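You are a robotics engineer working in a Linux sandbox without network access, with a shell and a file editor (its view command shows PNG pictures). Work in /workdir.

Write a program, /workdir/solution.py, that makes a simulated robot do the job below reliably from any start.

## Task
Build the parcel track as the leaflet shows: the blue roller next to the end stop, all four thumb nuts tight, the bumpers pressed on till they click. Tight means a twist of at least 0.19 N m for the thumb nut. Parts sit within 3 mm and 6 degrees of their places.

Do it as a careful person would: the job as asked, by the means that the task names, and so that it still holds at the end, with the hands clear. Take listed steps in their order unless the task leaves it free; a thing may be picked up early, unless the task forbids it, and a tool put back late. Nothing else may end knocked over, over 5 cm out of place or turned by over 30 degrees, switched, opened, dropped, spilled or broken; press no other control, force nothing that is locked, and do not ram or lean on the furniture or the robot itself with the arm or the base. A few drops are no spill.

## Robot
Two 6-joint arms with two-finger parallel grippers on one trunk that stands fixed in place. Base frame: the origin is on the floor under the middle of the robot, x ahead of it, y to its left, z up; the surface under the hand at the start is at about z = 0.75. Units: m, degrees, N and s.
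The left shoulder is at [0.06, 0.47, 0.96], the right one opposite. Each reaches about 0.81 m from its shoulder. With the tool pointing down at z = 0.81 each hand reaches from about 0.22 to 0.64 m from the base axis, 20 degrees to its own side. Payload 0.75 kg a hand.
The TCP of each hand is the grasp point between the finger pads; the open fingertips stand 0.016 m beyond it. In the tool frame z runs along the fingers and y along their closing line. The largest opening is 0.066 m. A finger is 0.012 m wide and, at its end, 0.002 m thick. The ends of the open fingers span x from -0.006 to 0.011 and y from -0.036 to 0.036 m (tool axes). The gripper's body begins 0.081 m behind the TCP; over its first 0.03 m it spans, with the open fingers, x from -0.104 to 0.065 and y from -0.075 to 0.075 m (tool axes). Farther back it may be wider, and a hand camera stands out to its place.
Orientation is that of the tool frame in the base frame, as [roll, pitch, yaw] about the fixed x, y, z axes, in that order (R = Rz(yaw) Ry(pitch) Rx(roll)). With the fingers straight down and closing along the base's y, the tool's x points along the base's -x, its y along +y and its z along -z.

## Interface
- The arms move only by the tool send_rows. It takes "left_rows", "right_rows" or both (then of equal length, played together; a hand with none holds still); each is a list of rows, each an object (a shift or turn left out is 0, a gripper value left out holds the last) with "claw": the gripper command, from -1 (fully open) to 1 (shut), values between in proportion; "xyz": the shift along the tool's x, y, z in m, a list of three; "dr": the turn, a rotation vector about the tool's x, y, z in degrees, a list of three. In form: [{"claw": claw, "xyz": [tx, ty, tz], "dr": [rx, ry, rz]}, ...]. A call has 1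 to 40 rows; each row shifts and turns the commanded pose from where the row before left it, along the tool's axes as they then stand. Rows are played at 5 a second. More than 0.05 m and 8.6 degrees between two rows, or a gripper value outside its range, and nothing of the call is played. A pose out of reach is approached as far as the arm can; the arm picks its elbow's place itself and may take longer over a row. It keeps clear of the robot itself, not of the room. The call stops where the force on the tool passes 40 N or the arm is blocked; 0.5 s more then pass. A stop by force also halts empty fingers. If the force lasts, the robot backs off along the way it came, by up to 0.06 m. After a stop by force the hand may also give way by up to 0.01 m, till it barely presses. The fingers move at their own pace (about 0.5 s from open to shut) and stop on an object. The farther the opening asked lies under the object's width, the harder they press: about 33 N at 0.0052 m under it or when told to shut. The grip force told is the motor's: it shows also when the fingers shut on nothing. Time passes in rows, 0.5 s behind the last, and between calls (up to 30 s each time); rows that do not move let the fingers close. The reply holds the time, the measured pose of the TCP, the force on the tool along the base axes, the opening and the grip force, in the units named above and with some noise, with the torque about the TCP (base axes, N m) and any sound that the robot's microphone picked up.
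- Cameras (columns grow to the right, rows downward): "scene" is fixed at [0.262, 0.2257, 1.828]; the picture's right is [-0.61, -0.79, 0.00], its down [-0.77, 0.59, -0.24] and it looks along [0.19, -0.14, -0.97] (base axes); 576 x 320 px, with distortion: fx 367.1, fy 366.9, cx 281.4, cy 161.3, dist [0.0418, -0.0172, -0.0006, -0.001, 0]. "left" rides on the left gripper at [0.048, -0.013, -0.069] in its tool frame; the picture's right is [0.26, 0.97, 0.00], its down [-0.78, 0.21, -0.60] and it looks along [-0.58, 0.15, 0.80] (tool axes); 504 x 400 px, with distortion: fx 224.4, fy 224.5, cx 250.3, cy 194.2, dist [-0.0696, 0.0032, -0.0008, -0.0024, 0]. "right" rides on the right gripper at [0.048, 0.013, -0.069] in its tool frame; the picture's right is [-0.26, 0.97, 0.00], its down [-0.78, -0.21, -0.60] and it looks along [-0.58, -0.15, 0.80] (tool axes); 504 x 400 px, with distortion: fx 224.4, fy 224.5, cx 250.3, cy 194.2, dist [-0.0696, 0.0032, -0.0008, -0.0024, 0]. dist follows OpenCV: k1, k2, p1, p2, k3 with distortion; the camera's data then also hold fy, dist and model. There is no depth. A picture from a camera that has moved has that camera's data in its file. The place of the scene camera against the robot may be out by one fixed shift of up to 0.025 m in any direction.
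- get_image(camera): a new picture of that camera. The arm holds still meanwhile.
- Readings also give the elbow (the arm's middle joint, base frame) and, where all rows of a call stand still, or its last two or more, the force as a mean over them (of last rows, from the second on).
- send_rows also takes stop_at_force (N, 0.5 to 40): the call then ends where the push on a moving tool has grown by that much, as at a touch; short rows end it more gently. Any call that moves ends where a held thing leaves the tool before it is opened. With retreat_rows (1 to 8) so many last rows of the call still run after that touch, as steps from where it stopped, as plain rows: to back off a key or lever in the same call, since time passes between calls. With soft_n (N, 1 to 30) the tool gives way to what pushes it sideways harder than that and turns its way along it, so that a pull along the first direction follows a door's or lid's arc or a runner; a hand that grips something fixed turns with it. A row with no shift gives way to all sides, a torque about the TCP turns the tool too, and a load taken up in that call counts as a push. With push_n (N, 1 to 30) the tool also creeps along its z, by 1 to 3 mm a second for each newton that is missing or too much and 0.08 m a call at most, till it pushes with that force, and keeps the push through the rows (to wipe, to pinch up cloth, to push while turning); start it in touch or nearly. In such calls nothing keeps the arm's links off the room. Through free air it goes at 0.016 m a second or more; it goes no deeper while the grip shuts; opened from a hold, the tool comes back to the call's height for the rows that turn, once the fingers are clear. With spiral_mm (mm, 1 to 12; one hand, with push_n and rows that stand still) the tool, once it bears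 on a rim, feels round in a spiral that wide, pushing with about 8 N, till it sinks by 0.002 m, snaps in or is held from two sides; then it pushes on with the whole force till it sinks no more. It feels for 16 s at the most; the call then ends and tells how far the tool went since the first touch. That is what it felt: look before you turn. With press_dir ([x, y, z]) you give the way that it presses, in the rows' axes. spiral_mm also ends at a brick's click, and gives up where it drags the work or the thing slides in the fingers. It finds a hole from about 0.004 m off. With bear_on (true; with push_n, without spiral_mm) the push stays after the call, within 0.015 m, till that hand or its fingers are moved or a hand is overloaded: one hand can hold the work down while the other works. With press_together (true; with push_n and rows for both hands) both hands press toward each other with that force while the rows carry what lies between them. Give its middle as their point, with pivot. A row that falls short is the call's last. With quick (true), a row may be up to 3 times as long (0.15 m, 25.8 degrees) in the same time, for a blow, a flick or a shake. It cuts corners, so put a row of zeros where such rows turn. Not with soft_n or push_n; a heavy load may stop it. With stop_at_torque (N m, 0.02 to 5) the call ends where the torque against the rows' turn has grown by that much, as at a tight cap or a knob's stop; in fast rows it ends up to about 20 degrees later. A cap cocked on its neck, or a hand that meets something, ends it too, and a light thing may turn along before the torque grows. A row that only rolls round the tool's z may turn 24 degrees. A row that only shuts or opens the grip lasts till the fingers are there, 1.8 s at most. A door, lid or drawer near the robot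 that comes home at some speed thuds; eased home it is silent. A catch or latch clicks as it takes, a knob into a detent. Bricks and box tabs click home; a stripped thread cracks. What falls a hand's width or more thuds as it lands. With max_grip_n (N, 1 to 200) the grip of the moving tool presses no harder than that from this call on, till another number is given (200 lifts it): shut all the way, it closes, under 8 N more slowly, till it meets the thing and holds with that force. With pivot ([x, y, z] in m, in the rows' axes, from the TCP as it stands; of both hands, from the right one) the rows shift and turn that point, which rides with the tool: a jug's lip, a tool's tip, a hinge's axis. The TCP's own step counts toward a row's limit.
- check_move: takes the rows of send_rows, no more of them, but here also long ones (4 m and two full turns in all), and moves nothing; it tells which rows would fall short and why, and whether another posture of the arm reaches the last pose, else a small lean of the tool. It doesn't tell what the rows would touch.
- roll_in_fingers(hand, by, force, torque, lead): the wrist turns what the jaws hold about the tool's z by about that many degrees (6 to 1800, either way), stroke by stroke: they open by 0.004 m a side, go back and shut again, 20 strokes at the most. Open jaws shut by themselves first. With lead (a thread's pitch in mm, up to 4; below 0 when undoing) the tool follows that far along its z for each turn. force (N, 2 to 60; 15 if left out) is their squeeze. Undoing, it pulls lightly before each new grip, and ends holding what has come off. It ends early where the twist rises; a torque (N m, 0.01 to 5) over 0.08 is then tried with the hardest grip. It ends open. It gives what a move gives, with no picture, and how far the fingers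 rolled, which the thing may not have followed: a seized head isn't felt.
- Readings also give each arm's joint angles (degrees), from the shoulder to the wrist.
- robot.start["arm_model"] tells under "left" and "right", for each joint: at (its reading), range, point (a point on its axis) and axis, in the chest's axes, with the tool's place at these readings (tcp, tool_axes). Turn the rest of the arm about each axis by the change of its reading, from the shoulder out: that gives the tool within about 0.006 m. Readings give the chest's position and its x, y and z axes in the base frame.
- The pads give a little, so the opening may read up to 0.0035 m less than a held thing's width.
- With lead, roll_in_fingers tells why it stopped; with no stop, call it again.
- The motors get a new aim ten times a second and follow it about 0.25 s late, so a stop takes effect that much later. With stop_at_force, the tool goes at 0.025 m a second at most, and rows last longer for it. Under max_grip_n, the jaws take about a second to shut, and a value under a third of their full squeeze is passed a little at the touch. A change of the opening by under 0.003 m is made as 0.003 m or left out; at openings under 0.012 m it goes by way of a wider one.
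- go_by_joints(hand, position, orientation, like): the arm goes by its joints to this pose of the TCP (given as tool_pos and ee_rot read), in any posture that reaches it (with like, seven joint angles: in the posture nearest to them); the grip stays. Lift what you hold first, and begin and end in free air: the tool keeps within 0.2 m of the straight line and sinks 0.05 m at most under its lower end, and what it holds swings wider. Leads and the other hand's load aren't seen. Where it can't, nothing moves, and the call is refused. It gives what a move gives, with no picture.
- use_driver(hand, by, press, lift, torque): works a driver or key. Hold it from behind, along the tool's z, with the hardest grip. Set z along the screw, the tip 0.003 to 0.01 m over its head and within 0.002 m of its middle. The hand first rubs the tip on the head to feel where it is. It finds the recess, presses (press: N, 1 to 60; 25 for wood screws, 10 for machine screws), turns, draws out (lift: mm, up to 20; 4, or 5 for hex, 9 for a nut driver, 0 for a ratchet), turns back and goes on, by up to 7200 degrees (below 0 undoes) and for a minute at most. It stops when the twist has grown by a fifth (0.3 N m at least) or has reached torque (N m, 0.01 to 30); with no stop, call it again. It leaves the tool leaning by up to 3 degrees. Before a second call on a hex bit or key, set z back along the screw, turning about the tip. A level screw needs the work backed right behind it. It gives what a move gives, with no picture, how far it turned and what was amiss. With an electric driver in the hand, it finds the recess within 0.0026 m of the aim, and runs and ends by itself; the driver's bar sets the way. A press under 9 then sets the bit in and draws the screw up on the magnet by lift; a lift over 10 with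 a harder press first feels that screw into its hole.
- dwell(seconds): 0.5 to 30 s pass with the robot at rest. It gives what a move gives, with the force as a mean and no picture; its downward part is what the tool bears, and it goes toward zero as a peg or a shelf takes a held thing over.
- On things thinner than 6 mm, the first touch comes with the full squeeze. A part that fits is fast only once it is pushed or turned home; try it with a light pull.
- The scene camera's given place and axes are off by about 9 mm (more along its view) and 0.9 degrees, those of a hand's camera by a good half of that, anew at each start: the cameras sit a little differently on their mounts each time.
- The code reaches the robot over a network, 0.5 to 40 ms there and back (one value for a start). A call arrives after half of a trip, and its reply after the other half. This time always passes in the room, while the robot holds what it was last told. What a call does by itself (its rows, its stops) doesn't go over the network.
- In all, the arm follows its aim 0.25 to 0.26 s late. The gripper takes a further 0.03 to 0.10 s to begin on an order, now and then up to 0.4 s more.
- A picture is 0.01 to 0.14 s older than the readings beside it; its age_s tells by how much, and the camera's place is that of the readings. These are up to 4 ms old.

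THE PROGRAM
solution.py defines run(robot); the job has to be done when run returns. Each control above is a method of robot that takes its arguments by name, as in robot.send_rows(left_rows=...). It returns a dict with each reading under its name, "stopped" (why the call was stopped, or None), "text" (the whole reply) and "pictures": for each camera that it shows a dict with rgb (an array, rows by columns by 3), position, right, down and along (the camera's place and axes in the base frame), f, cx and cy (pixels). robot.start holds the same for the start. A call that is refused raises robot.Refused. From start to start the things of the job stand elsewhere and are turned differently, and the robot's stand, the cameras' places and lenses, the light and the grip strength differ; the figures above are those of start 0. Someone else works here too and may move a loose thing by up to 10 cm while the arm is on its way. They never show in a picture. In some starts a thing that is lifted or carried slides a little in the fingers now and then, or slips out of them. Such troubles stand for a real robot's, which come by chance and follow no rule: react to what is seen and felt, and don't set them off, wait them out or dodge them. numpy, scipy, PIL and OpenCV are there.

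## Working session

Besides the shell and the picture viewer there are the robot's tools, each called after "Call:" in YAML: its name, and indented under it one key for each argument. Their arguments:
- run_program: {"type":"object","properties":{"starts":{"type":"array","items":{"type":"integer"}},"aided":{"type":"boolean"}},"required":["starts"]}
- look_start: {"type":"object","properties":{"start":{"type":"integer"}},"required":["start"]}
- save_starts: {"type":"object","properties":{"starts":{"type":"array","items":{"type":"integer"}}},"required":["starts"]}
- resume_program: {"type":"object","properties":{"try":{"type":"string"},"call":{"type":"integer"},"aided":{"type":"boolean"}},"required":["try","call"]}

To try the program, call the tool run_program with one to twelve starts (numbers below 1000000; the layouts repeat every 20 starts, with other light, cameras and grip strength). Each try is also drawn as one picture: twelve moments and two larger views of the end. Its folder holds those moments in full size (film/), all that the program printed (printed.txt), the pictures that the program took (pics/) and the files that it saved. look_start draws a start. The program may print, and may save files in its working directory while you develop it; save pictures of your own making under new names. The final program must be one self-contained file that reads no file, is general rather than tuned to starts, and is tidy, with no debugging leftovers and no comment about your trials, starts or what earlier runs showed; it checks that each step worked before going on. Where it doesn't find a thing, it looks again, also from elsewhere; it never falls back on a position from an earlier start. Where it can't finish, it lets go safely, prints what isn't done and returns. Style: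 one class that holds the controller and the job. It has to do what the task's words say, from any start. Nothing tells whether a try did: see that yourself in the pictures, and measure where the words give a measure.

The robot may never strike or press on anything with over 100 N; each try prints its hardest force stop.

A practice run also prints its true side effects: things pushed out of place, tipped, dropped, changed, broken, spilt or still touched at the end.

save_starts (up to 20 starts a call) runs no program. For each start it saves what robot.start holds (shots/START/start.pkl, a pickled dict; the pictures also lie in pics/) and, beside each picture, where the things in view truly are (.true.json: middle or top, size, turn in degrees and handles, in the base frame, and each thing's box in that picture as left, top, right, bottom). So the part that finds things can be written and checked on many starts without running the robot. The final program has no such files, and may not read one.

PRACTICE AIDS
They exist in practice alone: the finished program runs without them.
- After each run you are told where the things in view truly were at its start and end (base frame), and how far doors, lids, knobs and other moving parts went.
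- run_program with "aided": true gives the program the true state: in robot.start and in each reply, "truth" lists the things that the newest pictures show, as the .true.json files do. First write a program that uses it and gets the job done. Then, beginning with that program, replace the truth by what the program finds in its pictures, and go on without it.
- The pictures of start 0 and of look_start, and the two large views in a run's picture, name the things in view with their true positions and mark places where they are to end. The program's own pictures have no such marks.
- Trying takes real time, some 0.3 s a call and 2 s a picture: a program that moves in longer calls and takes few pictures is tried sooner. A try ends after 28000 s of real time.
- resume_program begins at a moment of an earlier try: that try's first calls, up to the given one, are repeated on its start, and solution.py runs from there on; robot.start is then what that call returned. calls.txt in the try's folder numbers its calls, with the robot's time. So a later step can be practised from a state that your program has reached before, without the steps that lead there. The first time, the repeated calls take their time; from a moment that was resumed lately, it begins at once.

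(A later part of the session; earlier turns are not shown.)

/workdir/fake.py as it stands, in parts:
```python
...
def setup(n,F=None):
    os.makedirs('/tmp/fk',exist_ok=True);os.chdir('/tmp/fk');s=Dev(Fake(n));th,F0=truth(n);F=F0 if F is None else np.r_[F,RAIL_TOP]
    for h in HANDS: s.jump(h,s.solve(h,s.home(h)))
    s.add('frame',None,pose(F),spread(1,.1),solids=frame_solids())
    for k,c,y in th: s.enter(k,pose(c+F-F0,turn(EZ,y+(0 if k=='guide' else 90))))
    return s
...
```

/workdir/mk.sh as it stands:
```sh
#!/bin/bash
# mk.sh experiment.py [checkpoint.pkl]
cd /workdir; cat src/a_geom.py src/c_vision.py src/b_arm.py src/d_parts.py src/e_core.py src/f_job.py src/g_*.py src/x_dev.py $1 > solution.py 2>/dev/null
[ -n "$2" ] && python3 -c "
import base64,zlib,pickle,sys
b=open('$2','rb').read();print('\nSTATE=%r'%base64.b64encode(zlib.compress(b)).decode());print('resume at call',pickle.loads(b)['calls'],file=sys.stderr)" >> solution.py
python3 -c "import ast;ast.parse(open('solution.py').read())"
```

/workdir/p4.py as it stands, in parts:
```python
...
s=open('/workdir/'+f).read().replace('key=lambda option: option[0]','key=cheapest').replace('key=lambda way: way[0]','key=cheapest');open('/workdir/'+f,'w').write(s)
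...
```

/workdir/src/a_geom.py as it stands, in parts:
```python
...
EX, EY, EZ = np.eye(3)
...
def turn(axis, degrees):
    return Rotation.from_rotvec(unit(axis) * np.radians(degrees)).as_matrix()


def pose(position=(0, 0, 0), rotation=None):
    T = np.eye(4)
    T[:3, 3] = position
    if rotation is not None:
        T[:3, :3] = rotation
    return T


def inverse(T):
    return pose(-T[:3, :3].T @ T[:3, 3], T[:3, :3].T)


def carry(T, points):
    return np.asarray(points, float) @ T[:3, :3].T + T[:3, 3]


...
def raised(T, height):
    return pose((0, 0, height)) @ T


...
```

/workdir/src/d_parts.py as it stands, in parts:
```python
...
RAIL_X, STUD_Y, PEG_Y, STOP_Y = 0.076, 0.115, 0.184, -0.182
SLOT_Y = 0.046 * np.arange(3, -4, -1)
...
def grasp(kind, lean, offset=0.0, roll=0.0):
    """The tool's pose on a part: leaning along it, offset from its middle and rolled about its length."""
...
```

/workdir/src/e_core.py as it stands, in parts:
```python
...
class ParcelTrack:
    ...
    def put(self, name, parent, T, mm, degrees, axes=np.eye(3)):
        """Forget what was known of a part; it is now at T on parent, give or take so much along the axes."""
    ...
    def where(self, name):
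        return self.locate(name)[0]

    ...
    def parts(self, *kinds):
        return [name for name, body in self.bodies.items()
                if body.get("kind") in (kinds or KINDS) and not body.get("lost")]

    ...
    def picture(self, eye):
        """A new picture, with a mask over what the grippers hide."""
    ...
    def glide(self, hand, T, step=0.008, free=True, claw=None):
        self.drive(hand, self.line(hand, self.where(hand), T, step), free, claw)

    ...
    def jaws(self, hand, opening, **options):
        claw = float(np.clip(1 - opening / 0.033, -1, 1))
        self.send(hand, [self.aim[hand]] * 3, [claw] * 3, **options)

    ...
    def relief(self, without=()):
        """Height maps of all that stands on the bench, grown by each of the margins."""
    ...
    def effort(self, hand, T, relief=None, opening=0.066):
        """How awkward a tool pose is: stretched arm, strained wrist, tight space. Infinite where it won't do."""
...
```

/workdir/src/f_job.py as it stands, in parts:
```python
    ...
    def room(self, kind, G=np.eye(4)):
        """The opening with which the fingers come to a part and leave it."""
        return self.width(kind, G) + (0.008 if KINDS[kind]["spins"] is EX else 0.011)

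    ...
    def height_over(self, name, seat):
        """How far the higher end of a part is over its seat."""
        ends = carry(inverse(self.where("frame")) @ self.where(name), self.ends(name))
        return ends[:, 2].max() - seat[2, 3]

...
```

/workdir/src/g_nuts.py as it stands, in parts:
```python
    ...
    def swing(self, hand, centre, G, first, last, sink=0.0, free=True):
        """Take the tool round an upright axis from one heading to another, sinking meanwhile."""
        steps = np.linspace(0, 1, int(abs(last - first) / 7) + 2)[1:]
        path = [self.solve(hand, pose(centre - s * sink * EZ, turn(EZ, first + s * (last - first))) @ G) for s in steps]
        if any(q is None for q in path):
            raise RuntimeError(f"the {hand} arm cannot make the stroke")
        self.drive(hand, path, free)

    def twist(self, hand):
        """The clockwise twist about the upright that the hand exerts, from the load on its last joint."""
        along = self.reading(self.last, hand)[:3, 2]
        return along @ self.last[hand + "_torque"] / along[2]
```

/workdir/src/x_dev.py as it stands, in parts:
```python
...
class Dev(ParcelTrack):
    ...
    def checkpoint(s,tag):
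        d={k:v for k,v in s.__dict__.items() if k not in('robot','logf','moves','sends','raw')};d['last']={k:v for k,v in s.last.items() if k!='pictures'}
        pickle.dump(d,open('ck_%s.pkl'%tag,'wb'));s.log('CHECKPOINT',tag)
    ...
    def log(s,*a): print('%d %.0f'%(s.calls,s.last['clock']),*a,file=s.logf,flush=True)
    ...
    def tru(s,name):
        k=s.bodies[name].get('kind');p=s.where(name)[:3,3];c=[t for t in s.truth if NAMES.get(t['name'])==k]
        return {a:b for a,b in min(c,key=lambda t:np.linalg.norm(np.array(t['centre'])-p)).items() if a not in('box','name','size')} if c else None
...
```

View /workdir/runs/015_start7/film.png

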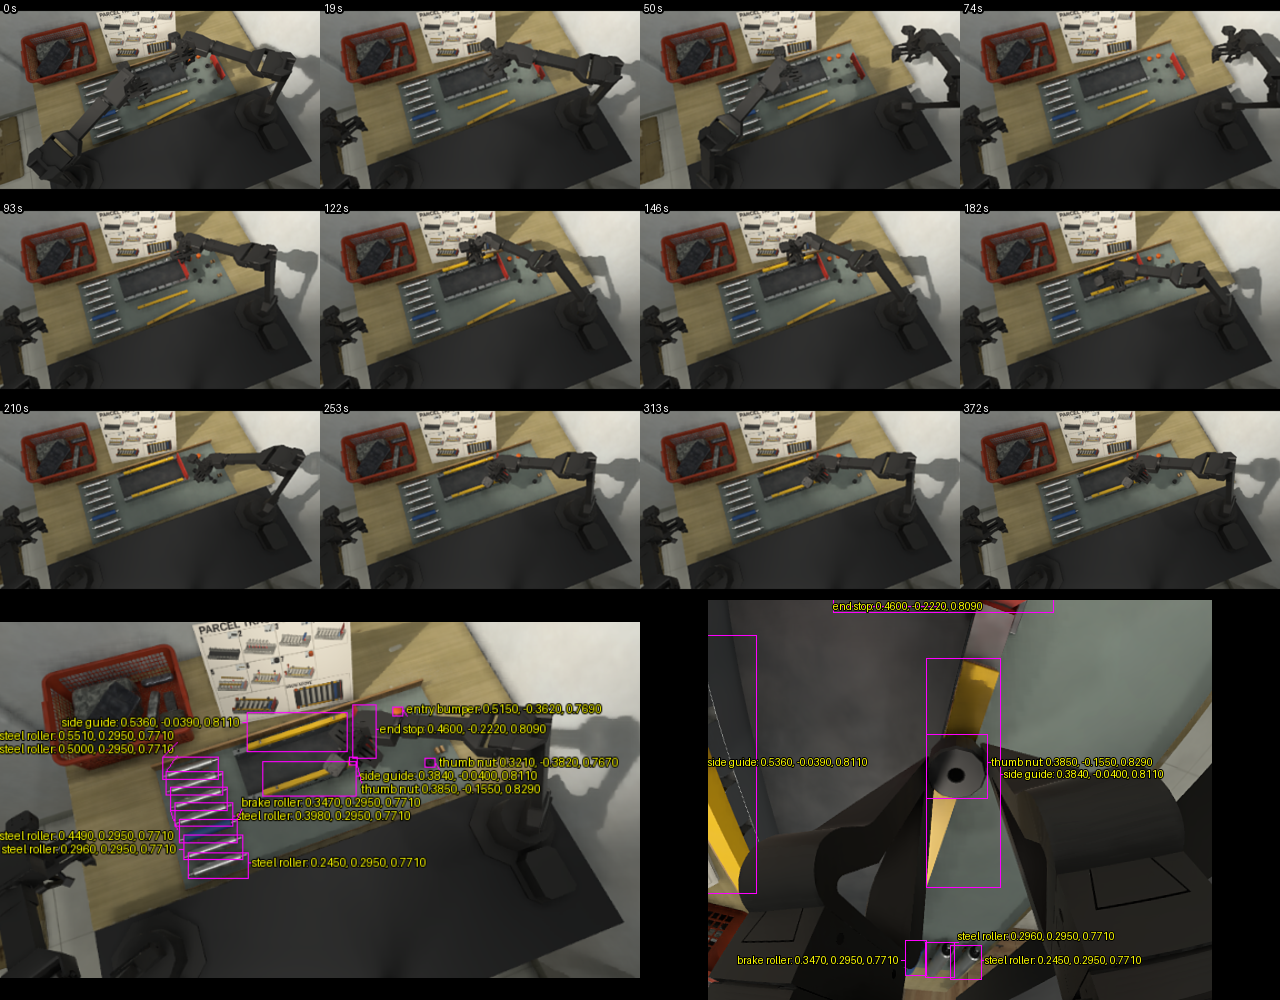

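```bash
cd /workdir && cat > e10.py <<'E'
def experiment(s):
    F=s.where('frame');h='right';n=s.held[h];b=s.bodies[n]
    seat=pose((-RAIL_X,-STUD_Y,0.023));G=inverse(b['pose']);a0,a1=-240,-390
    c=carry(F,seat[:3,3]);c[:2]=s.where(n)[:2,3]*.5+c[:2]*.5
    def at(a,z): return pose(c+(0,0,z),turn(EZ,a))@G
    def rep(tag,pic=True):
        if pic: s.picture(h)
        t=s.tru(n);s.log('REP',tag,'h %.1f'%(s.height_over(n,seat)*1e3),'true',np.round((np.array(t['centre'])-[.384,-.155,.827])*1e3,1),t['yaw'],t['tilt'],'F',s.last[h+'_contact_force'],'tw %.2f'%s.twist(h),'op',s.opening[h],s.last[h+'_gripper_force'],'j6 %.1f'%np.degrees(s.q[h][5]))
    s.glide(h,at(a0,.004),.003,free=False);rep('down')
    s.glide(h,at(a0,.014),.003,free=False);rep('pull')
    a=a0
    for k in range(4):
        s.glide(h,at(a,.004),.003,free=False);rep('down')
        s.swing(h,c+(0,0,.004),G,a,a-20,free=False);a-=20;rep('turn')
        s.glide(h,at(a,.014),.003,free=False);rep('pull')
    z=.006
    s.glide(h,at(a,z),.003,free=False)
    for k in range(13):
        s.swing(h,c+(0,0,z),G,a,a1,.0004,free=False);z-=(a-a1)/360e3
        s.jaws(h,s.room('nut'));s.swing(h,c+(0,0,z),G,a1,a0);a=a0;s.jaws(h,0,max_grip_n=12)
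    rep('near');s.c=c;s.G=G;s.checkpoint('near')
    for k in range(4):
        for a in range(a0,a1,-30):
            s.swing(h,c+(0,0,max(z,0)),G,a,a-30,free=False);rep('turn %d'%(a-30))
        s.jaws(h,s.room('nut'));s.swing(h,c+(0,0,max(z,0)),G,a1,a0);z-=.0004;s.jaws(h,0);rep('shut')
E
./mk.sh e10.py runs/015_start7/ck_nut.pkl
```

```text
resume at call 134
```

Call:
resume_program:
  try: "runs/015_start7"
  call: 134
  aided: true

```text
start 7: the program ran to its end; ended at 497 s after 138 calls; force stops 0; side effects: rt nut10 is still touched; picture: runs/017_start7/film.png
truly, at the start (base frame, m): steel roller middle [0.449, 0.295, 0.771], turned 0.0 degrees; steel roller middle [0.245, 0.295, 0.771], turned 0.0 degrees; steel roller middle [0.5, 0.295, 0.771], turned 0.0 degrees; steel roller middle [0.296, 0.295, 0.771], turned 0.0 degrees; steel roller middle [0.551, 0.295, 0.771], turned 0.0 degrees; steel roller middle [0.398, 0.295, 0.771], turned 0.0 degrees; brake roller middle [0.347, 0.295, 0.771], turned 0.0 degrees; end stop middle [0.4, -0.43, 0.789], turned -90.0 degrees; side guide middle [0.322, -0.05, 0.765], turned -90.0 degrees; side guide middle [0.234, -0.07, 0.765], turned -83.0 degrees; entry bumper middle [0.515, -0.3, 0.769], turned -90.0 degrees; thumb nut middle [0.43, -0.3, 0.767], turned -90.0 degrees; thumb nut middle [0.432, -0.385, 0.767], turned 170.0 degrees; entry bumper middle [0.515, -0.362, 0.769], turned -90.0 degrees; thumb nut middle [0.355, -0.3, 0.767], turned -90.0 degrees; thumb nut middle [0.321, -0.382, 0.767], turned 34.0 degrees
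truly, at the end (base frame, m): steel roller middle [0.449, 0.295, 0.771], turned -1.0 degrees; steel roller middle [0.245, 0.295, 0.771], turned -1.0 degrees; steel roller middle [0.5, 0.295, 0.771], turned -1.0 degrees; steel roller middle [0.296, 0.295, 0.771], turned -1.0 degrees; steel roller middle [0.551, 0.295, 0.771], turned -1.0 degrees; steel roller middle [0.398, 0.295, 0.771], turned -1.0 degrees; brake roller middle [0.347, 0.295, 0.771], turned -1.0 degrees; end stop middle [0.458, -0.221, 0.809], turned -90.0 degrees; side guide middle [0.535, -0.038, 0.811], turned -90.0 degrees; side guide middle [0.383, -0.039, 0.811], turned -90.0 degrees; entry bumper middle [0.515, -0.362, 0.769], turned -90.0 degrees; thumb nut middle [0.383, -0.153, 0.827], turned -15.0 degrees; thumb nut middle [0.321, -0.382, 0.767], turned 34.0 degrees; track kit board middle [0.4, -0.04, 0.769], turned -90.0 degrees; track frame middle [0.46, -0.039, 0.792], turned -90.0 degrees; leaflet middle [0.729, -0.057, 0.883], turned -97.0 degrees
```

```bash
cd /workdir && grep -E "REP|TEXT|Error|CHECK" runs/017_start7/log.txt | cut -c1-200
```

```text
136 220 REP down h 6.2 true [0. 0. 6.] -1.0 0 F [-1.7, -2.7, 11.0] tw -0.01 op 0.0248 32.0 j6 -67.8
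138 222 REP pull h 14.5 true [ 0.  0. 14.] -1.0 0 F [2.8, 1.8, -4.3] tw 0.02 op 0.0248 32.2 j6 -67.8
140 224 REP down h 8.5 true [1. 1. 8.] -1.0 1 F [-3.2, -2.7, 9.8] tw 0.02 op 0.0248 32.7 j6 -68.0
142 226 REP turn h 6.6 true [0. 0. 6.] -29.0 0 F [-7.2, -5.3, 3.0] tw 0.03 op 0.0245 32.4 j6 -48.0
144 227 REP pull h 6.7 true [0. 0. 6.] -30.0 0 F [2.8, 3.5, -17.1] tw 0.12 op 0.0245 31.8 j6 -47.9
146 228 REP down h 6.9 true [0. 0. 6.] -31.0 0 F [-2.8, -1.6, 13.7] tw -0.01 op 0.0245 32.5 j6 -47.5
148 230 REP turn h 7.0 true [0. 0. 6.] -51.0 0 F [-5.6, -7.5, 4.2] tw 0.06 op 0.0245 32.0 j6 -28.2
150 231 REP pull h 8.6 true [0. 0. 7.] -52.0 0 F [1.4, 1.4, -18.8] tw 0.11 op 0.0243 32.4 j6 -28.1
152 233 REP down h 7.1 true [0. 0. 6.] -52.0 0 F [-2.1, -0.8, 15.3] tw -0.02 op 0.0243 31.6 j6 -28.2
154 234 REP turn h 7.2 true [0. 0. 6.] -72.0 0 F [-8.8, -8.9, 6.1] tw 0.07 op 0.0243 31.9 j6 -8.8
156 236 REP pull h 7.6 true [0. 0. 6.] -73.0 0 F [2.6, 2.8, -18.8] tw 0.11 op 0.0243 32.5 j6 -8.8
158 237 REP down h 7.5 true [0. 0. 6.] -73.0 0 F [-4.3, -3.0, 10.2] tw 0.01 op 0.0243 31.9 j6 -8.5
160 239 REP turn h 7.5 true [0. 0. 6.] -93.0 0 F [-2.3, -1.6, 10.1] tw 0.03 op 0.0243 32.4 j6 10.7
162 240 REP pull h 8.9 true [-1.  1.  7.] -93.0 1 F [2.5, 3.5, -17.8] tw 0.02 op 0.0243 31.9 j6 11.1
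216 422 REP near h 0.6 true [-1.  2.  1.] -165.0 0 F [1.9, 0.9, 0.8] tw 0.00 op 0.0248 10.0 j6 -67.9
216 422 CHECKPOINT near
218 424 REP turn -270 h 0.7 true [-1.  2.  0.] 166.0 0 F [-7.8, -7.7, 2.9] tw 0.06 op 0.0248 10.3 j6 -38.4
220 426 REP turn -300 h 0.5 true [-1.  2.  0.] 136.0 0 F [-7.8, -5.6, 1.0] tw 0.08 op 0.0248 9.5 j6 -8.8
222 428 REP turn -330 h 0.2 true [-1.  2.  0.] 106.0 0 F [-1.7, -0.7, -7.2] tw 0.13 op 0.0248 9.4 j6 20.7
224 430 REP turn -360 h 0.3 true [-1.  2.  0.] 76.0 0 F [3.5, 5.7, -0.3] tw -0.01 op 0.0248 9.9 j6 50.3
226 432 REP turn -390 h -0.1 true [-1.  2.  0.] 46.0 0 F [4.9, 6.8, 0.1] tw 0.01 op 0.0248 9.8 j6 79.7
230 441 REP shut h 0.9 true [-1.  2.  0.] 46.0 0 F [4.5, 3.7, -0.3] tw -0.01 op 0.0248 9.8 j6 -68.0
232 443 REP turn -270 h 0.8 true [-1.  2.  0.] 16.0 0 F [-9.3, -9.2, 2.2] tw 0.09 op 0.0248 9.7 j6 -38.4
234 445 REP turn -300 h 0.9 true [-1.  2.  0.] -10.0 0 F [-7.9, -6.8, 2.8] tw 0.16 op 0.025 10.2 j6 -9.5
236 447 REP turn -330 h 0.3 true [-1.  2.  0.] -12.0 0 F [-0.4, 0.1, 4.5] tw 0.18 op 0.0248 9.9 j6 19.6
238 449 REP turn -360 h 0.5 true [-1.  2.  0.] -12.0 0 F [7.6, 7.0, 0.2] tw 0.16 op 0.0248 9.4 j6 49.0
240 451 REP turn -390 h 0.5 true [-1.  2.  0.] -13.0 0 F [4.5, 3.7, 0.7] tw 0.12 op 0.0248 9.6 j6 79.2
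244 460 REP shut h 1.2 true [-1.  2.  0.] -13.0 0 F [4.4, 4.7, -0.7] tw -0.01 op 0.0248 9.6 j6 -68.0
246 461 REP turn -270 h 0.1 true [-1.  2.  0.] -13.0 0 F [-7.4, -6.5, 0.3] tw 0.18 op 0.0248 9.6 j6 -39.2
248 463 REP turn -300 h 0.4 true [-1.  2.  0.] -13.0 0 F [-4.0, -4.3, 1.8] tw 0.17 op 0.0248 9.1 j6 -9.7
250 465 REP turn -330 h 0.2 true [-1.  2.  0.] -13.0 0 F [6.6, 8.0, 0.3] tw 0.12 op 0.0248 9.6 j6 19.9
252 467 REP turn -360 h 0.2 true [-1.  2.  0.] -14.0 0 F [4.5, 4.4, 1.2] tw 0.19 op 0.0248 10.3 j6 49.5
254 469 REP turn -390 h 0.0 true [-1.  2.  0.] -14.0 0 F [6.3, 5.2, -0.2] tw 0.12 op 0.0248 10.6 j6 79.2
258 478 REP shut h -0.0 true [-1.  2.  0.] -14.0 0 F [2.9, 3.8, -0.1] tw -0.01 op 0.0248 9.2 j6 -67.8
260 480 REP turn -270 h -0.1 true [-1.  2.  0.] -14.0 0 F [-5.0, -5.3, 1.0] tw 0.14 op 0.0248 10.0 j6 -38.8
262 482 REP turn -300 h 0.2 true [-1.  2.  0.] -14.0 0 F [-5.0, -5.0, 1.6] tw 0.12 op 0.0248 9.8 j6 -9.4
264 484 REP turn -330 h -0.3 true [-1.  2.  0.] -14.0 0 F [5.2, 6.3, -0.6] tw 0.15 op 0.0248 10.0 j6 20.3
266 486 REP turn -360 h 0.1 true [-1.  2.  0.] -14.0 0 F [3.2, 5.3, 1.0] tw 0.15 op 0.0248 9.7 j6 49.6
268 489 REP turn -390 h -0.1 true [-1.  2.  0.] -15.0 0 F [4.0, 5.0, -0.1] tw 0.08 op 0.0248 9.8 j6 79.4
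272 497 REP shut h -0.5 true [-1.  2.  0.] -15.0 0 F [4.8, 4.4, 0.4] tw -0.01 op 0.0248 9.4 j6 -67.6
```

```bash
cd /workdir && cat > e11.py <<'E'
def experiment(s):
    F=s.where('frame');h='right';n=s.held[h];b=s.bodies[n]
    seat=pose((-RAIL_X,-STUD_Y,0.023));G=s.G;a0,a1=-240,-390;c=s.c
    def rep(tag,pic=True):
        if pic: s.picture(h)
        t=s.tru(n);s.log('REP',tag,'h %.1f'%(s.height_over(n,seat)*1e3),'true',np.round((np.array(t['centre'])-[.384,-.155,.827])*1e3,1),t['yaw'],t['tilt'],'F',s.last[h+'_contact_force'],s.last[h+'_torque'],'tw %.2f'%s.twist(h),'op',s.opening[h],s.last[h+'_gripper_force'],'j6 %.1f'%np.degrees(s.q[h][5]))
    z=0
    s.swing(h,c,G,a0,a1,free=False);s.jaws(h,s.room('nut'));s.swing(h,c,G,a1,a0)
    for grip in(20,200,200):
        s.jaws(h,0,max_grip_n=grip);rep('shut')
        for a in range(a0,a1,-15):
            s.swing(h,c,G,a,a-15,free=False);rep('turn %d'%(a-15))
        s.jaws(h,s.room('nut'));s.swing(h,c,G,a1,a0)
E
./mk.sh e11.py runs/017_start7/ck_near.pkl
```

```text
resume at call 216
```

Call:
resume_program:
  try: "runs/017_start7"
  call: 216
  aided: true

```text
start 7: the program ran to its end; ended at 506 s after 75 calls; force stops 0; side effects: none; picture: runs/018_start7/film.png
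truly, at the start (base frame, m): steel roller middle [0.449, 0.295, 0.771], turned 0.0 degrees; steel roller middle [0.245, 0.295, 0.771], turned 0.0 degrees; steel roller middle [0.5, 0.295, 0.771], turned 0.0 degrees; steel roller middle [0.296, 0.295, 0.771], turned 0.0 degrees; steel roller middle [0.551, 0.295, 0.771], turned 0.0 degrees; steel roller middle [0.398, 0.295, 0.771], turned 0.0 degrees; brake roller middle [0.347, 0.295, 0.771], turned 0.0 degrees; end stop middle [0.4, -0.43, 0.789], turned -90.0 degrees; side guide middle [0.322, -0.05, 0.765], turned -90.0 degrees; side guide middle [0.234, -0.07, 0.765], turned -83.0 degrees; entry bumper middle [0.515, -0.3, 0.769], turned -90.0 degrees; thumb nut middle [0.43, -0.3, 0.767], turned -90.0 degrees; thumb nut middle [0.432, -0.385, 0.767], turned 170.0 degrees; entry bumper middle [0.515, -0.362, 0.769], turned -90.0 degrees; thumb nut middle [0.355, -0.3, 0.767], turned -90.0 degrees; thumb nut middle [0.321, -0.382, 0.767], turned 34.0 degrees
truly, at the end (base frame, m): steel roller middle [0.449, 0.295, 0.771], turned 0.0 degrees; steel roller middle [0.245, 0.295, 0.771], turned 0.0 degrees; steel roller middle [0.5, 0.295, 0.771], turned 0.0 degrees; steel roller middle [0.296, 0.295, 0.771], turned 0.0 degrees; steel roller middle [0.551, 0.295, 0.771], turned 0.0 degrees; steel roller middle [0.398, 0.295, 0.771], turned 0.0 degrees; brake roller middle [0.347, 0.295, 0.771], turned 0.0 degrees; end stop middle [0.458, -0.221, 0.809], turned -90.0 degrees; side guide middle [0.535, -0.039, 0.811], turned -91.0 degrees; side guide middle [0.383, -0.039, 0.811], turned -90.0 degrees; entry bumper middle [0.515, -0.362, 0.769], turned -90.0 degrees; thumb nut middle [0.382, -0.153, 0.827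], turned -36.0 degrees; thumb nut middle [0.321, -0.382, 0.767], turned 34.0 degrees; track kit board middle [0.4, -0.04, 0.769], turned -90.0 degrees; track frame middle [0.459, -0.039, 0.792], turned -90.0 degrees; leaflet middle [0.729, -0.057, 0.883], turned -97.0 degrees
```

```bash
cd /workdir && grep -E "REP|TEXT|Error|CHECK" runs/018_start7/log.txt | cut -c1-200 | sed -E 's/ +/ /g'
```

```text
221 436 REP shut h -0.1 true [-1. 2. 0.] 46.0 0 F [4.3, 5.0, -0.4] [-0.18, 0.16, -0.02] tw -0.00 op 0.0245 17.7 j6 -67.6
223 437 REP turn -255 h -0.4 true [-1. 2. 0.] 31.0 0 F [-9.0, -8.6, 2.0] [0.16, -0.28, 0.11] tw 0.09 op 0.0245 17.8 j6 -53.2
225 439 REP turn -270 h -0.1 true [-1. 2. 0.] 16.0 0 F [-7.1, -6.7, -0.2] [0.19, -0.27, 0.02] tw -0.01 op 0.0245 17.6 j6 -38.3
227 440 REP turn -285 h -0.3 true [-1. 2. 0.] 1.0 0 F [-6.3, -6.2, -0.2] [0.02, -0.25, 0.14] tw 0.12 op 0.0245 17.8 j6 -23.8
229 442 REP turn -300 h -0.2 true [-1. 2. 0.] -12.0 0 F [-6.6, -7.8, -0.3] [0.18, -0.19, 0.23] tw 0.21 op 0.0245 17.8 j6 -9.9
231 443 REP turn -315 h -0.1 true [-1. 2. 0.] -17.0 0 F [-6.6, -4.3, 1.5] [-0.09, 0.18, 0.18] tw 0.19 op 0.025 19.0 j6 4.8
233 445 REP turn -330 h -0.1 true [-1. 2. 0.] -18.0 0 F [6.1, 8.8, 0.1] [-0.21, 0.11, 0.1] tw 0.11 op 0.0245 17.6 j6 20.3
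235 446 REP turn -345 h -0.4 true [-1. 2. 0.] -20.0 0 F [6.9, 7.3, -5.2] [-0.04, 0.0, 0.2] tw 0.20 op 0.025 19.0 j6 34.3
237 448 REP turn -360 h -0.2 true [-1. 2. 0.] -20.0 0 F [3.7, 5.1, -1.0] [0.03, -0.03, 0.07] tw 0.07 op 0.0248 19.0 j6 49.9
239 450 REP turn -375 h -0.1 true [-1. 2. 0.] -21.0 0 F [7.0, 8.1, 0.3] [-0.18, 0.18, 0.2] tw 0.21 op 0.025 18.7 j6 63.6
241 451 REP turn -390 h 0.0 true [-1. 2. 0.] -21.0 0 F [2.6, 3.1, 0.6] [0.18, -0.16, 0.08] tw 0.07 op 0.0248 18.6 j6 79.6
245 459 REP shut h -0.6 true [-1. 2. 0.] -21.0 0 F [3.2, 3.2, 0.0] [-0.02, 0.06, -0.09] tw -0.09 op 0.0245 32.0 j6 -67.4
247 461 REP turn -255 h -0.5 true [-1. 2. 0.] -25.0 0 F [-5.7, -6.2, -0.9] [0.12, -0.27, 0.42] tw 0.40 op 0.0243 31.2 j6 -55.1
249 462 REP turn -270 h -0.3 true [-1. 2. 0.] -31.0 0 F [-6.8, -6.0, -0.1] [0.11, -0.17, 0.36] tw 0.34 op 0.0248 32.0 j6 -40.2
251 464 REP turn -285 h -0.0 true [-1. 2. 0.] -31.0 0 F [-4.3, -4.0, 0.6] [-0.17, 0.02, 0.17] tw 0.18 op 0.0243 31.8 j6 -24.4
253 466 REP turn -300 h -0.1 true [-1. 2. 0.] -32.0 0 F [-3.3, -1.8, 1.5] [-0.13, -0.03, 0.33] tw 0.33 op 0.0248 32.3 j6 -10.4
255 467 REP turn -315 h -0.1 true [-1. 2. 0.] -32.0 0 F [4.3, 6.7, -0.3] [-0.16, 0.02, 0.15] tw 0.16 op 0.0245 32.6 j6 5.6
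257 469 REP turn -330 h 0.2 true [-1. 2. 0.] -32.0 0 F [4.3, 4.8, 0.6] [-0.12, -0.05, 0.39] tw 0.39 op 0.0248 31.7 j6 18.9
259 470 REP turn -345 h 0.3 true [-1. 2. 0.] -32.0 0 F [4.6, 6.8, -0.1] [-0.17, 0.15, 0.12] tw 0.13 op 0.0245 32.1 j6 34.7
261 472 REP turn -360 h 0.5 true [-1. 2. 0.] -33.0 0 F [6.6, 6.5, -0.9] [-0.26, 0.05, 0.38] tw 0.39 op 0.0248 32.0 j6 48.1
263 473 REP turn -375 h 0.3 true [-1. 2. 0.] -33.0 0 F [7.2, 7.5, 0.3] [-0.3, 0.13, 0.11] tw 0.12 op 0.0245 32.1 j6 64.3
265 475 REP turn -390 h 0.2 true [-1. 2. 0.] -33.0 0 F [7.0, 7.2, 0.7] [-0.23, 0.18, 0.34] tw 0.35 op 0.0248 31.6 j6 77.9
269 483 REP shut h 0.1 true [-2. 2. 0.] -33.0 0 F [2.1, 2.6, 0.9] [-0.03, 0.07, -0.09] tw -0.08 op 0.0248 32.2 j6 -67.8
271 484 REP turn -255 h -0.1 true [-2. 2. 0.] -34.0 0 F [-6.4, -6.6, 0.1] [0.14, -0.25, 0.1] tw 0.08 op 0.0245 31.9 j6 -53.7
273 486 REP turn -270 h -0.0 true [-2. 2. 0.] -34.0 0 F [-7.3, -6.6, 0.8] [0.21, -0.02, 0.36] tw 0.35 op 0.0248 31.9 j6 -40.2
275 488 REP turn -285 h 0.1 true [-2. 2. 0.] -34.0 0 F [-7.5, -6.7, 1.4] [0.04, -0.15, 0.11] tw 0.10 op 0.0245 31.9 j6 -24.2
277 489 REP turn -300 h 0.1 true [-2. 2. 0.] -34.0 0 F [-5.2, -4.9, -0.4] [0.09, -0.31, 0.4] tw 0.38 op 0.0245 31.9 j6 -11.3
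279 491 REP turn -315 h 0.1 true [-2. 2. 0.] -35.0 0 F [-8.0, -7.1, 0.0] [0.17, -0.14, 0.09] tw 0.08 op 0.0245 32.4 j6 5.9
281 493 REP turn -330 h 0.2 true [-2. 2. 0.] -35.0 0 F [6.9, 7.0, 0.2] [-0.26, 0.12, 0.36] tw 0.37 op 0.0245 32.2 j6 18.6
283 494 REP turn -345 h 0.2 true [-2. 2. 0.] -35.0 0 F [3.4, 5.3, 0.2] [-0.08, -0.12, 0.19] tw 0.18 op 0.0245 31.9 j6 34.7
285 496 REP turn -360 h 0.2 true [-2. 2. 0.] -36.0 0 F [5.8, 8.0, 0.1] [-0.27, 0.11, 0.42] tw 0.43 op 0.0245 31.8 j6 47.7
287 497 REP turn -375 h 0.3 true [-2. 2. 0.] -36.0 0 F [5.0, 4.1, 0.3] [0.08, -0.06, 0.14] tw 0.14 op 0.0245 31.9 j6 64.3
289 499 REP turn -390 h 0.3 true [-2. 2. 0.] -36.0 0 F [8.5, 6.7, -0.1] [-0.25, 0.25, 0.38] tw 0.40 op 0.0245 31.7 j6 77.3
```

```bash
cd /workdir && cat e4.py t35.py dev2.py | head -80; grep -E "plan|TRUTH|height" runs/008_start11/log.txt | head -40 | cut -c1-170
```

```text
def experiment(s):
    s.prepare();s.dump()
    for n in s.parts(): s.log(n,np.round(s.where(n)[:3,3],3),s.err(n))
    F=s.where('frame')
    rs=sorted(s.parts('steel'),key=lambda n:s.where(n)[0,3])
    seat=lambda i:pose((0,SLOT_Y[i],-0.008))
    def do(n,se,entry,up=0):
        h=s.fetch(n,F@raised(se,up));s.insert(h,n,raised(se,up),entry-up);s.log('TRUTH',s.tru(n))
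    do(rs[0],seat(2),.012);do(rs[1],seat(5),.012);do(rs[-1],seat(1),.012)
    do(s.parts('stop')[0],pose((0,STOP_Y,FLOOR+0.031)),.037)
    gs=sorted(s.parts('guide'),key=lambda n:-s.where(n)[0,3])
    do(gs[0],pose((RAIL_X,0,.007),turn(EZ,90)),STUD_TOP,.014)
    do(gs[1],pose((-RAIL_X,0,.007),turn(EZ,90)),STUD_TOP,.004)
    for h in HANDS: s.park(h)
    s.picture('scene')
from fake import *
for F in((.56,.06),(.56,-.09),(.61,-.04),(.61,.01),(.61,.06)):
    s=setup(7,F);Fr=s.where('frame')
    s.put('stop 1','frame',Fr@pose((0,STOP_Y,.005)),1,1)
    for n,x in zip(s.parts('guide'),(1,-1)): s.put(n,'frame',Fr@pose((x*RAIL_X,0,.007),turn(EZ,90)),1,1)
    for n,y in zip(s.parts('steel')+s.parts('blue'),SLOT_Y): s.put(n,'frame',Fr@pose((0,y,-.008)),1,1)
    R=s.relief();print(F)
    for x,y in((1,1),(1,-1)):
        c=carry(Fr,(x*RAIL_X,y*STUD_Y,.023));o=''
        for h in HANDS:
            A=[s.arc(h,c,grasp('nut',l),R) for l in (0,20,30,40,45,50,55,60)]
            o+='  '+h[0]+' '+' '.join('%3d/%.1f'%(a[1]-a[2],a[0]) if np.isfinite(a[0]) else '-' for a in A)
        print('  ',x,y,o)
import pickle,json,glob,sys,time
for f in ('a_geom','c_vision','b_arm','d_parts'): exec(open(f'/workdir/src/{f}.py').read())
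np.set_printoptions(precision=4,suppress=True,linewidth=170)
NAMES={'steel roller':'steel','brake roller':'blue','side guide':'guide','thumb nut':'nut','entry bumper':'bumper','end stop':'stop'}
def truth(s):
    T={}
    for c in('scene','left','right'):
        for t in json.load(open(f'/workdir/shots/{s}/pics/000_{c}.true.json'))['things']: T[(NAMES[t['name']],tuple(t['centre']))]=t['yaw']
    F=[np.array(c)+(.06,.39,.015) for (n,c) in T if n=='stop'][0]
    return [(n,np.array(c),y) for (n,c),y in T.items()],F
def tile(ims,cols,out='/workdir/v/m.png'):
    ims=list(ims);H=max(i.shape[0] for i in ims);W=max(i.shape[1] for i in ims)
    ims=[cv2.copyMakeBorder(i,0,H-i.shape[0],0,W-i.shape[1],0) for i in ims]
    while len(ims)%cols: ims.append(np.zeros_like(ims[0]))
    cv2.imwrite(out,np.vstack([np.hstack(ims[i:i+cols]) for i in range(0,len(ims),cols)]))
def bright(v,sc=1):
    im=(255*(v['rgb']/np.percentile(v['rgb'],99)).clip(0,1)**.7).astype(np.uint8)[:,:,::-1]
    return cv2.resize(im,None,fx=sc,fy=sc,interpolation=cv2.INTER_CUBIC)
36 75 > plan left steel 6
36 75   plan 3.6 grasp [-26.   0.   9.] tool z [-0.   -0.5  -0.87] q [ -7.  24. 124. -52.  40. 125.]
36 75 > plan right steel 6
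57 116 > height_over steel 6
57 116     height 0.2
57 116 > height_over steel 6
57 116     height 0.2
61 122 TRUTH {'centre': [0.611, 0.006, 0.796], 'yaw': -90.0, 'tilt': 90, 'foot_top_z': [0.779, 0.813]}
61 122 > plan left steel 2
61 122 > plan right steel 2
61 122 > plan left steel 2
61 122   plan 1.2 grasp [-25.   0.   9.] tool z [-0.   -0.34 -0.94] q [-11.  29. 110. -31.  41. 102.]
61 122 > plan right steel 2
61 122   plan 1.0 grasp [-25.   0.   9.] tool z [ 0.34  0.07 -0.94] q [ 35.  54.  54. -11.  54.  43.]
61 122 > plan right steel 2
61 122 > plan left steel 2
98 198 > height_over steel 2
98 198     height 0.5
98 198 > height_over steel 2
98 198     height 0.5
102 202 TRUTH {'centre': [0.612, -0.132, 0.796], 'yaw': 90.0, 'tilt': 90, 'foot_top_z': [0.78, 0.812]}
102 202 > plan left steel 5
102 202   plan 5.6 grasp [-25.   0.  12.] tool z [ 0.26 -0.34 -0.9 ] q [ -8.  66.  36. -21.  61.  93.]
102 202 > plan right steel 5
102 202 > plan left steel 5
102 202   plan 4.5 grasp [-25.   0.  12.] tool z [ 0.26 -0.34 -0.9 ] q [ -8.  66.  36. -21.  61.  93.]
102 202 > plan right steel 5
102 202 > plan right steel 5
102 202 > plan left steel 5
102 202   plan 1.8 grasp [-26.   0.   9.] tool z [ 0.5  -0.18 -0.85] q [-41.  58.  50.  16.  43. -54.]
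130 253 > height_over steel 5
130 253     height 0.2
130 253 > height_over steel 5
130 253     height 0.2
134 259 TRUTH {'centre': [0.61, 0.052, 0.796], 'yaw': -90.0, 'tilt': 90, 'foot_top_z': [0.778, 0.814]}
134 259 > plan left stop 1
134 259 > plan right stop 1
134 259   plan 0.5 grasp [ 1.  0. 29.] tool z [ 0.17 -0.   -0.98] q [ 5. 33. 91. -2. 47.  8.]
165 304 > height_over stop 1
165 304     height 19.3
```

```bash
cd /workdir && sed -i 's/(0,20,30,40,45,50,55,60)/(0,30,40,45,50,55,60,65)/' t35.py && time python3 t35.py
```

```text
(0.56, 0.06)
   1 1   l - 105/1.2 120/1.2 125/1.2  50/2.5  50/2.5  50/2.7  40/3.0  r - - - - - - - -
   1 -1   l - - - - - - - -  r - -  50/2.5  45/2.8  35/3.4  30/3.8  20/5.2 -
(0.56, -0.09)
   1 1   l - - -  45/2.7  55/2.4  25/4.4  20/5.2  20/5.3  r - - - - - - - -
   1 -1   l - - - - - - - -  r - 120/1.1 130/1.1  55/2.3  50/2.4  50/2.5  50/2.7 -
(0.61, -0.04)
   1 1   l - - - -  35/3.4  45/2.9 - -  r - - - - - - - -
   1 -1   l - - - - - - - -  r - -  65/1.9  55/2.4  50/2.7  30/3.8  30/4.0 -
(0.61, 0.01)
   1 1   l - -  45/2.7  60/2.1  70/1.9  30/3.8  25/4.4  25/4.5  r - - - - - - - -
   1 -1   l - - - - - - - -  r - -  20/5.3  40/3.1  35/3.4  25/4.5  20/5.3 -
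(0.61, 0.06)
   1 1   l -  30/3.9  80/1.6  85/1.6  90/1.6  35/3.4  35/3.6  35/3.6  r - - - - - - - -
   1 -1   l - - - - - - - -  r - - - - -  20/5.6 - -
real	0m1.348s
user	0m1.398s
sys	0m0.080s
```

```bash
cd /workdir && cat > t38.py <<'E'
from fake import *
for F in((.56,.06),(.56,-.09),(.61,-.04),(.61,.01),(.61,.06),(.615,.065)):
    s=setup(7,F);Fr=s.where('frame')
    s.put('stop 1','frame',Fr@pose((0,STOP_Y,.005)),1,1)
    for n,x in zip(s.parts('guide'),(1,-1)): s.put(n,'frame',Fr@pose((x*RAIL_X,0,.007),turn(EZ,90)),1,1)
    for n,y in zip(s.parts('steel')+s.parts('blue'),SLOT_Y): s.put(n,'frame',Fr@pose((0,y,-.008)),1,1)
    R=s.relief();print(F)
    for x,y,h in((1,1,'left'),(1,-1,'right')):
        c=carry(Fr,(x*RAIL_X,y*STUD_Y,.023))
        for rise in(0,.003,.005):
            o=''
            for l in (40,45,48,50,52,55,58,61):
                G=raised(grasp('nut',l),rise)
                ok=np.array([np.isfinite(s.effort(h,pose(c,turn(EZ,a))@G,R,s.room('nut'))) for a in range(-100,100,2)])
                runs=[len(r) for r in ''.join('x' if k else ' ' for k in ok).split()]
                o+=' %3d'%(2*max(runs,default=1)-2)
            print('  ',h[0],rise,o)
E
python3 t38.py
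```

```text
(0.56, 0.06)
   l 0  122 126  54  52  50  52  54  52
   l 0.003  122 126  54  52  50  52  54  52
   l 0.005  122 126  54  52  50  52  54  52
   r 0   56  46  40  40  40  30  28  24
   r 0.003   56  70  40  40  42  30  30  30
   r 0.005   56  70  76  42  42  32  30  30
(0.56, -0.09)
   l 0   16  48  54  58  60  28  24  24
   l 0.003   16  48  56  60  62  28  24  24
   l 0.005   16  46  56  60  62  30  24  24
   r 0  134  62  58  56  56  56  56  54
   r 0.003  134  64  58  56  56  58  58  54
   r 0.005  134  64  58  56  56  58  58  54
(0.61, -0.04)
   l 0    0  20  36  42  46  52  20  18
   l 0.003    0  20  36  42  48  52  20  18
   l 0.005    0  20  36  44  48  52  22  20
   r 0   68  58  52  54  36  34  34  34
   r 0.003   68  80  54  54  36  34  34  34
   r 0.005   68  80  84  54  38  34  34  34
(0.61, 0.01)
   l 0   48  66  70  72  74  30  28  28
   l 0.003   48  66  70  74  74  30  28  28
   l 0.005   46  64  70  74  74  32  28  30
   r 0   28  40  36  38  38  28  24  24
   r 0.003   28  52  38  38  40  28  24  26
   r 0.005   26  52  60  40  40  28  26  26
(0.61, 0.06)
   l 0   78  88  90  94  38  36  36  38
   l 0.003   78  88  90  94  40  36  38  38
   l 0.005   78  88  92  94  40  38  38  40
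   r 0    0   0   0  14  16  20   8   6
   r 0.003    0   0   0  14  18  20  24  14
   r 0.005    0   0   2  16  20  22  24  14
(0.615, 0.065)
   l 0   76  86  90  90  38  36  36  38
   l 0.003   76  86  90  90  40  36  36  36
   l 0.005   76  86  90  90  40  36  36  36
   r 0    0   0   0   0   0  14   4   0
   r 0.003    0   0   0   0   8  14  16   6
   r 0.005    0   0   0   0   8  14  18  10
```

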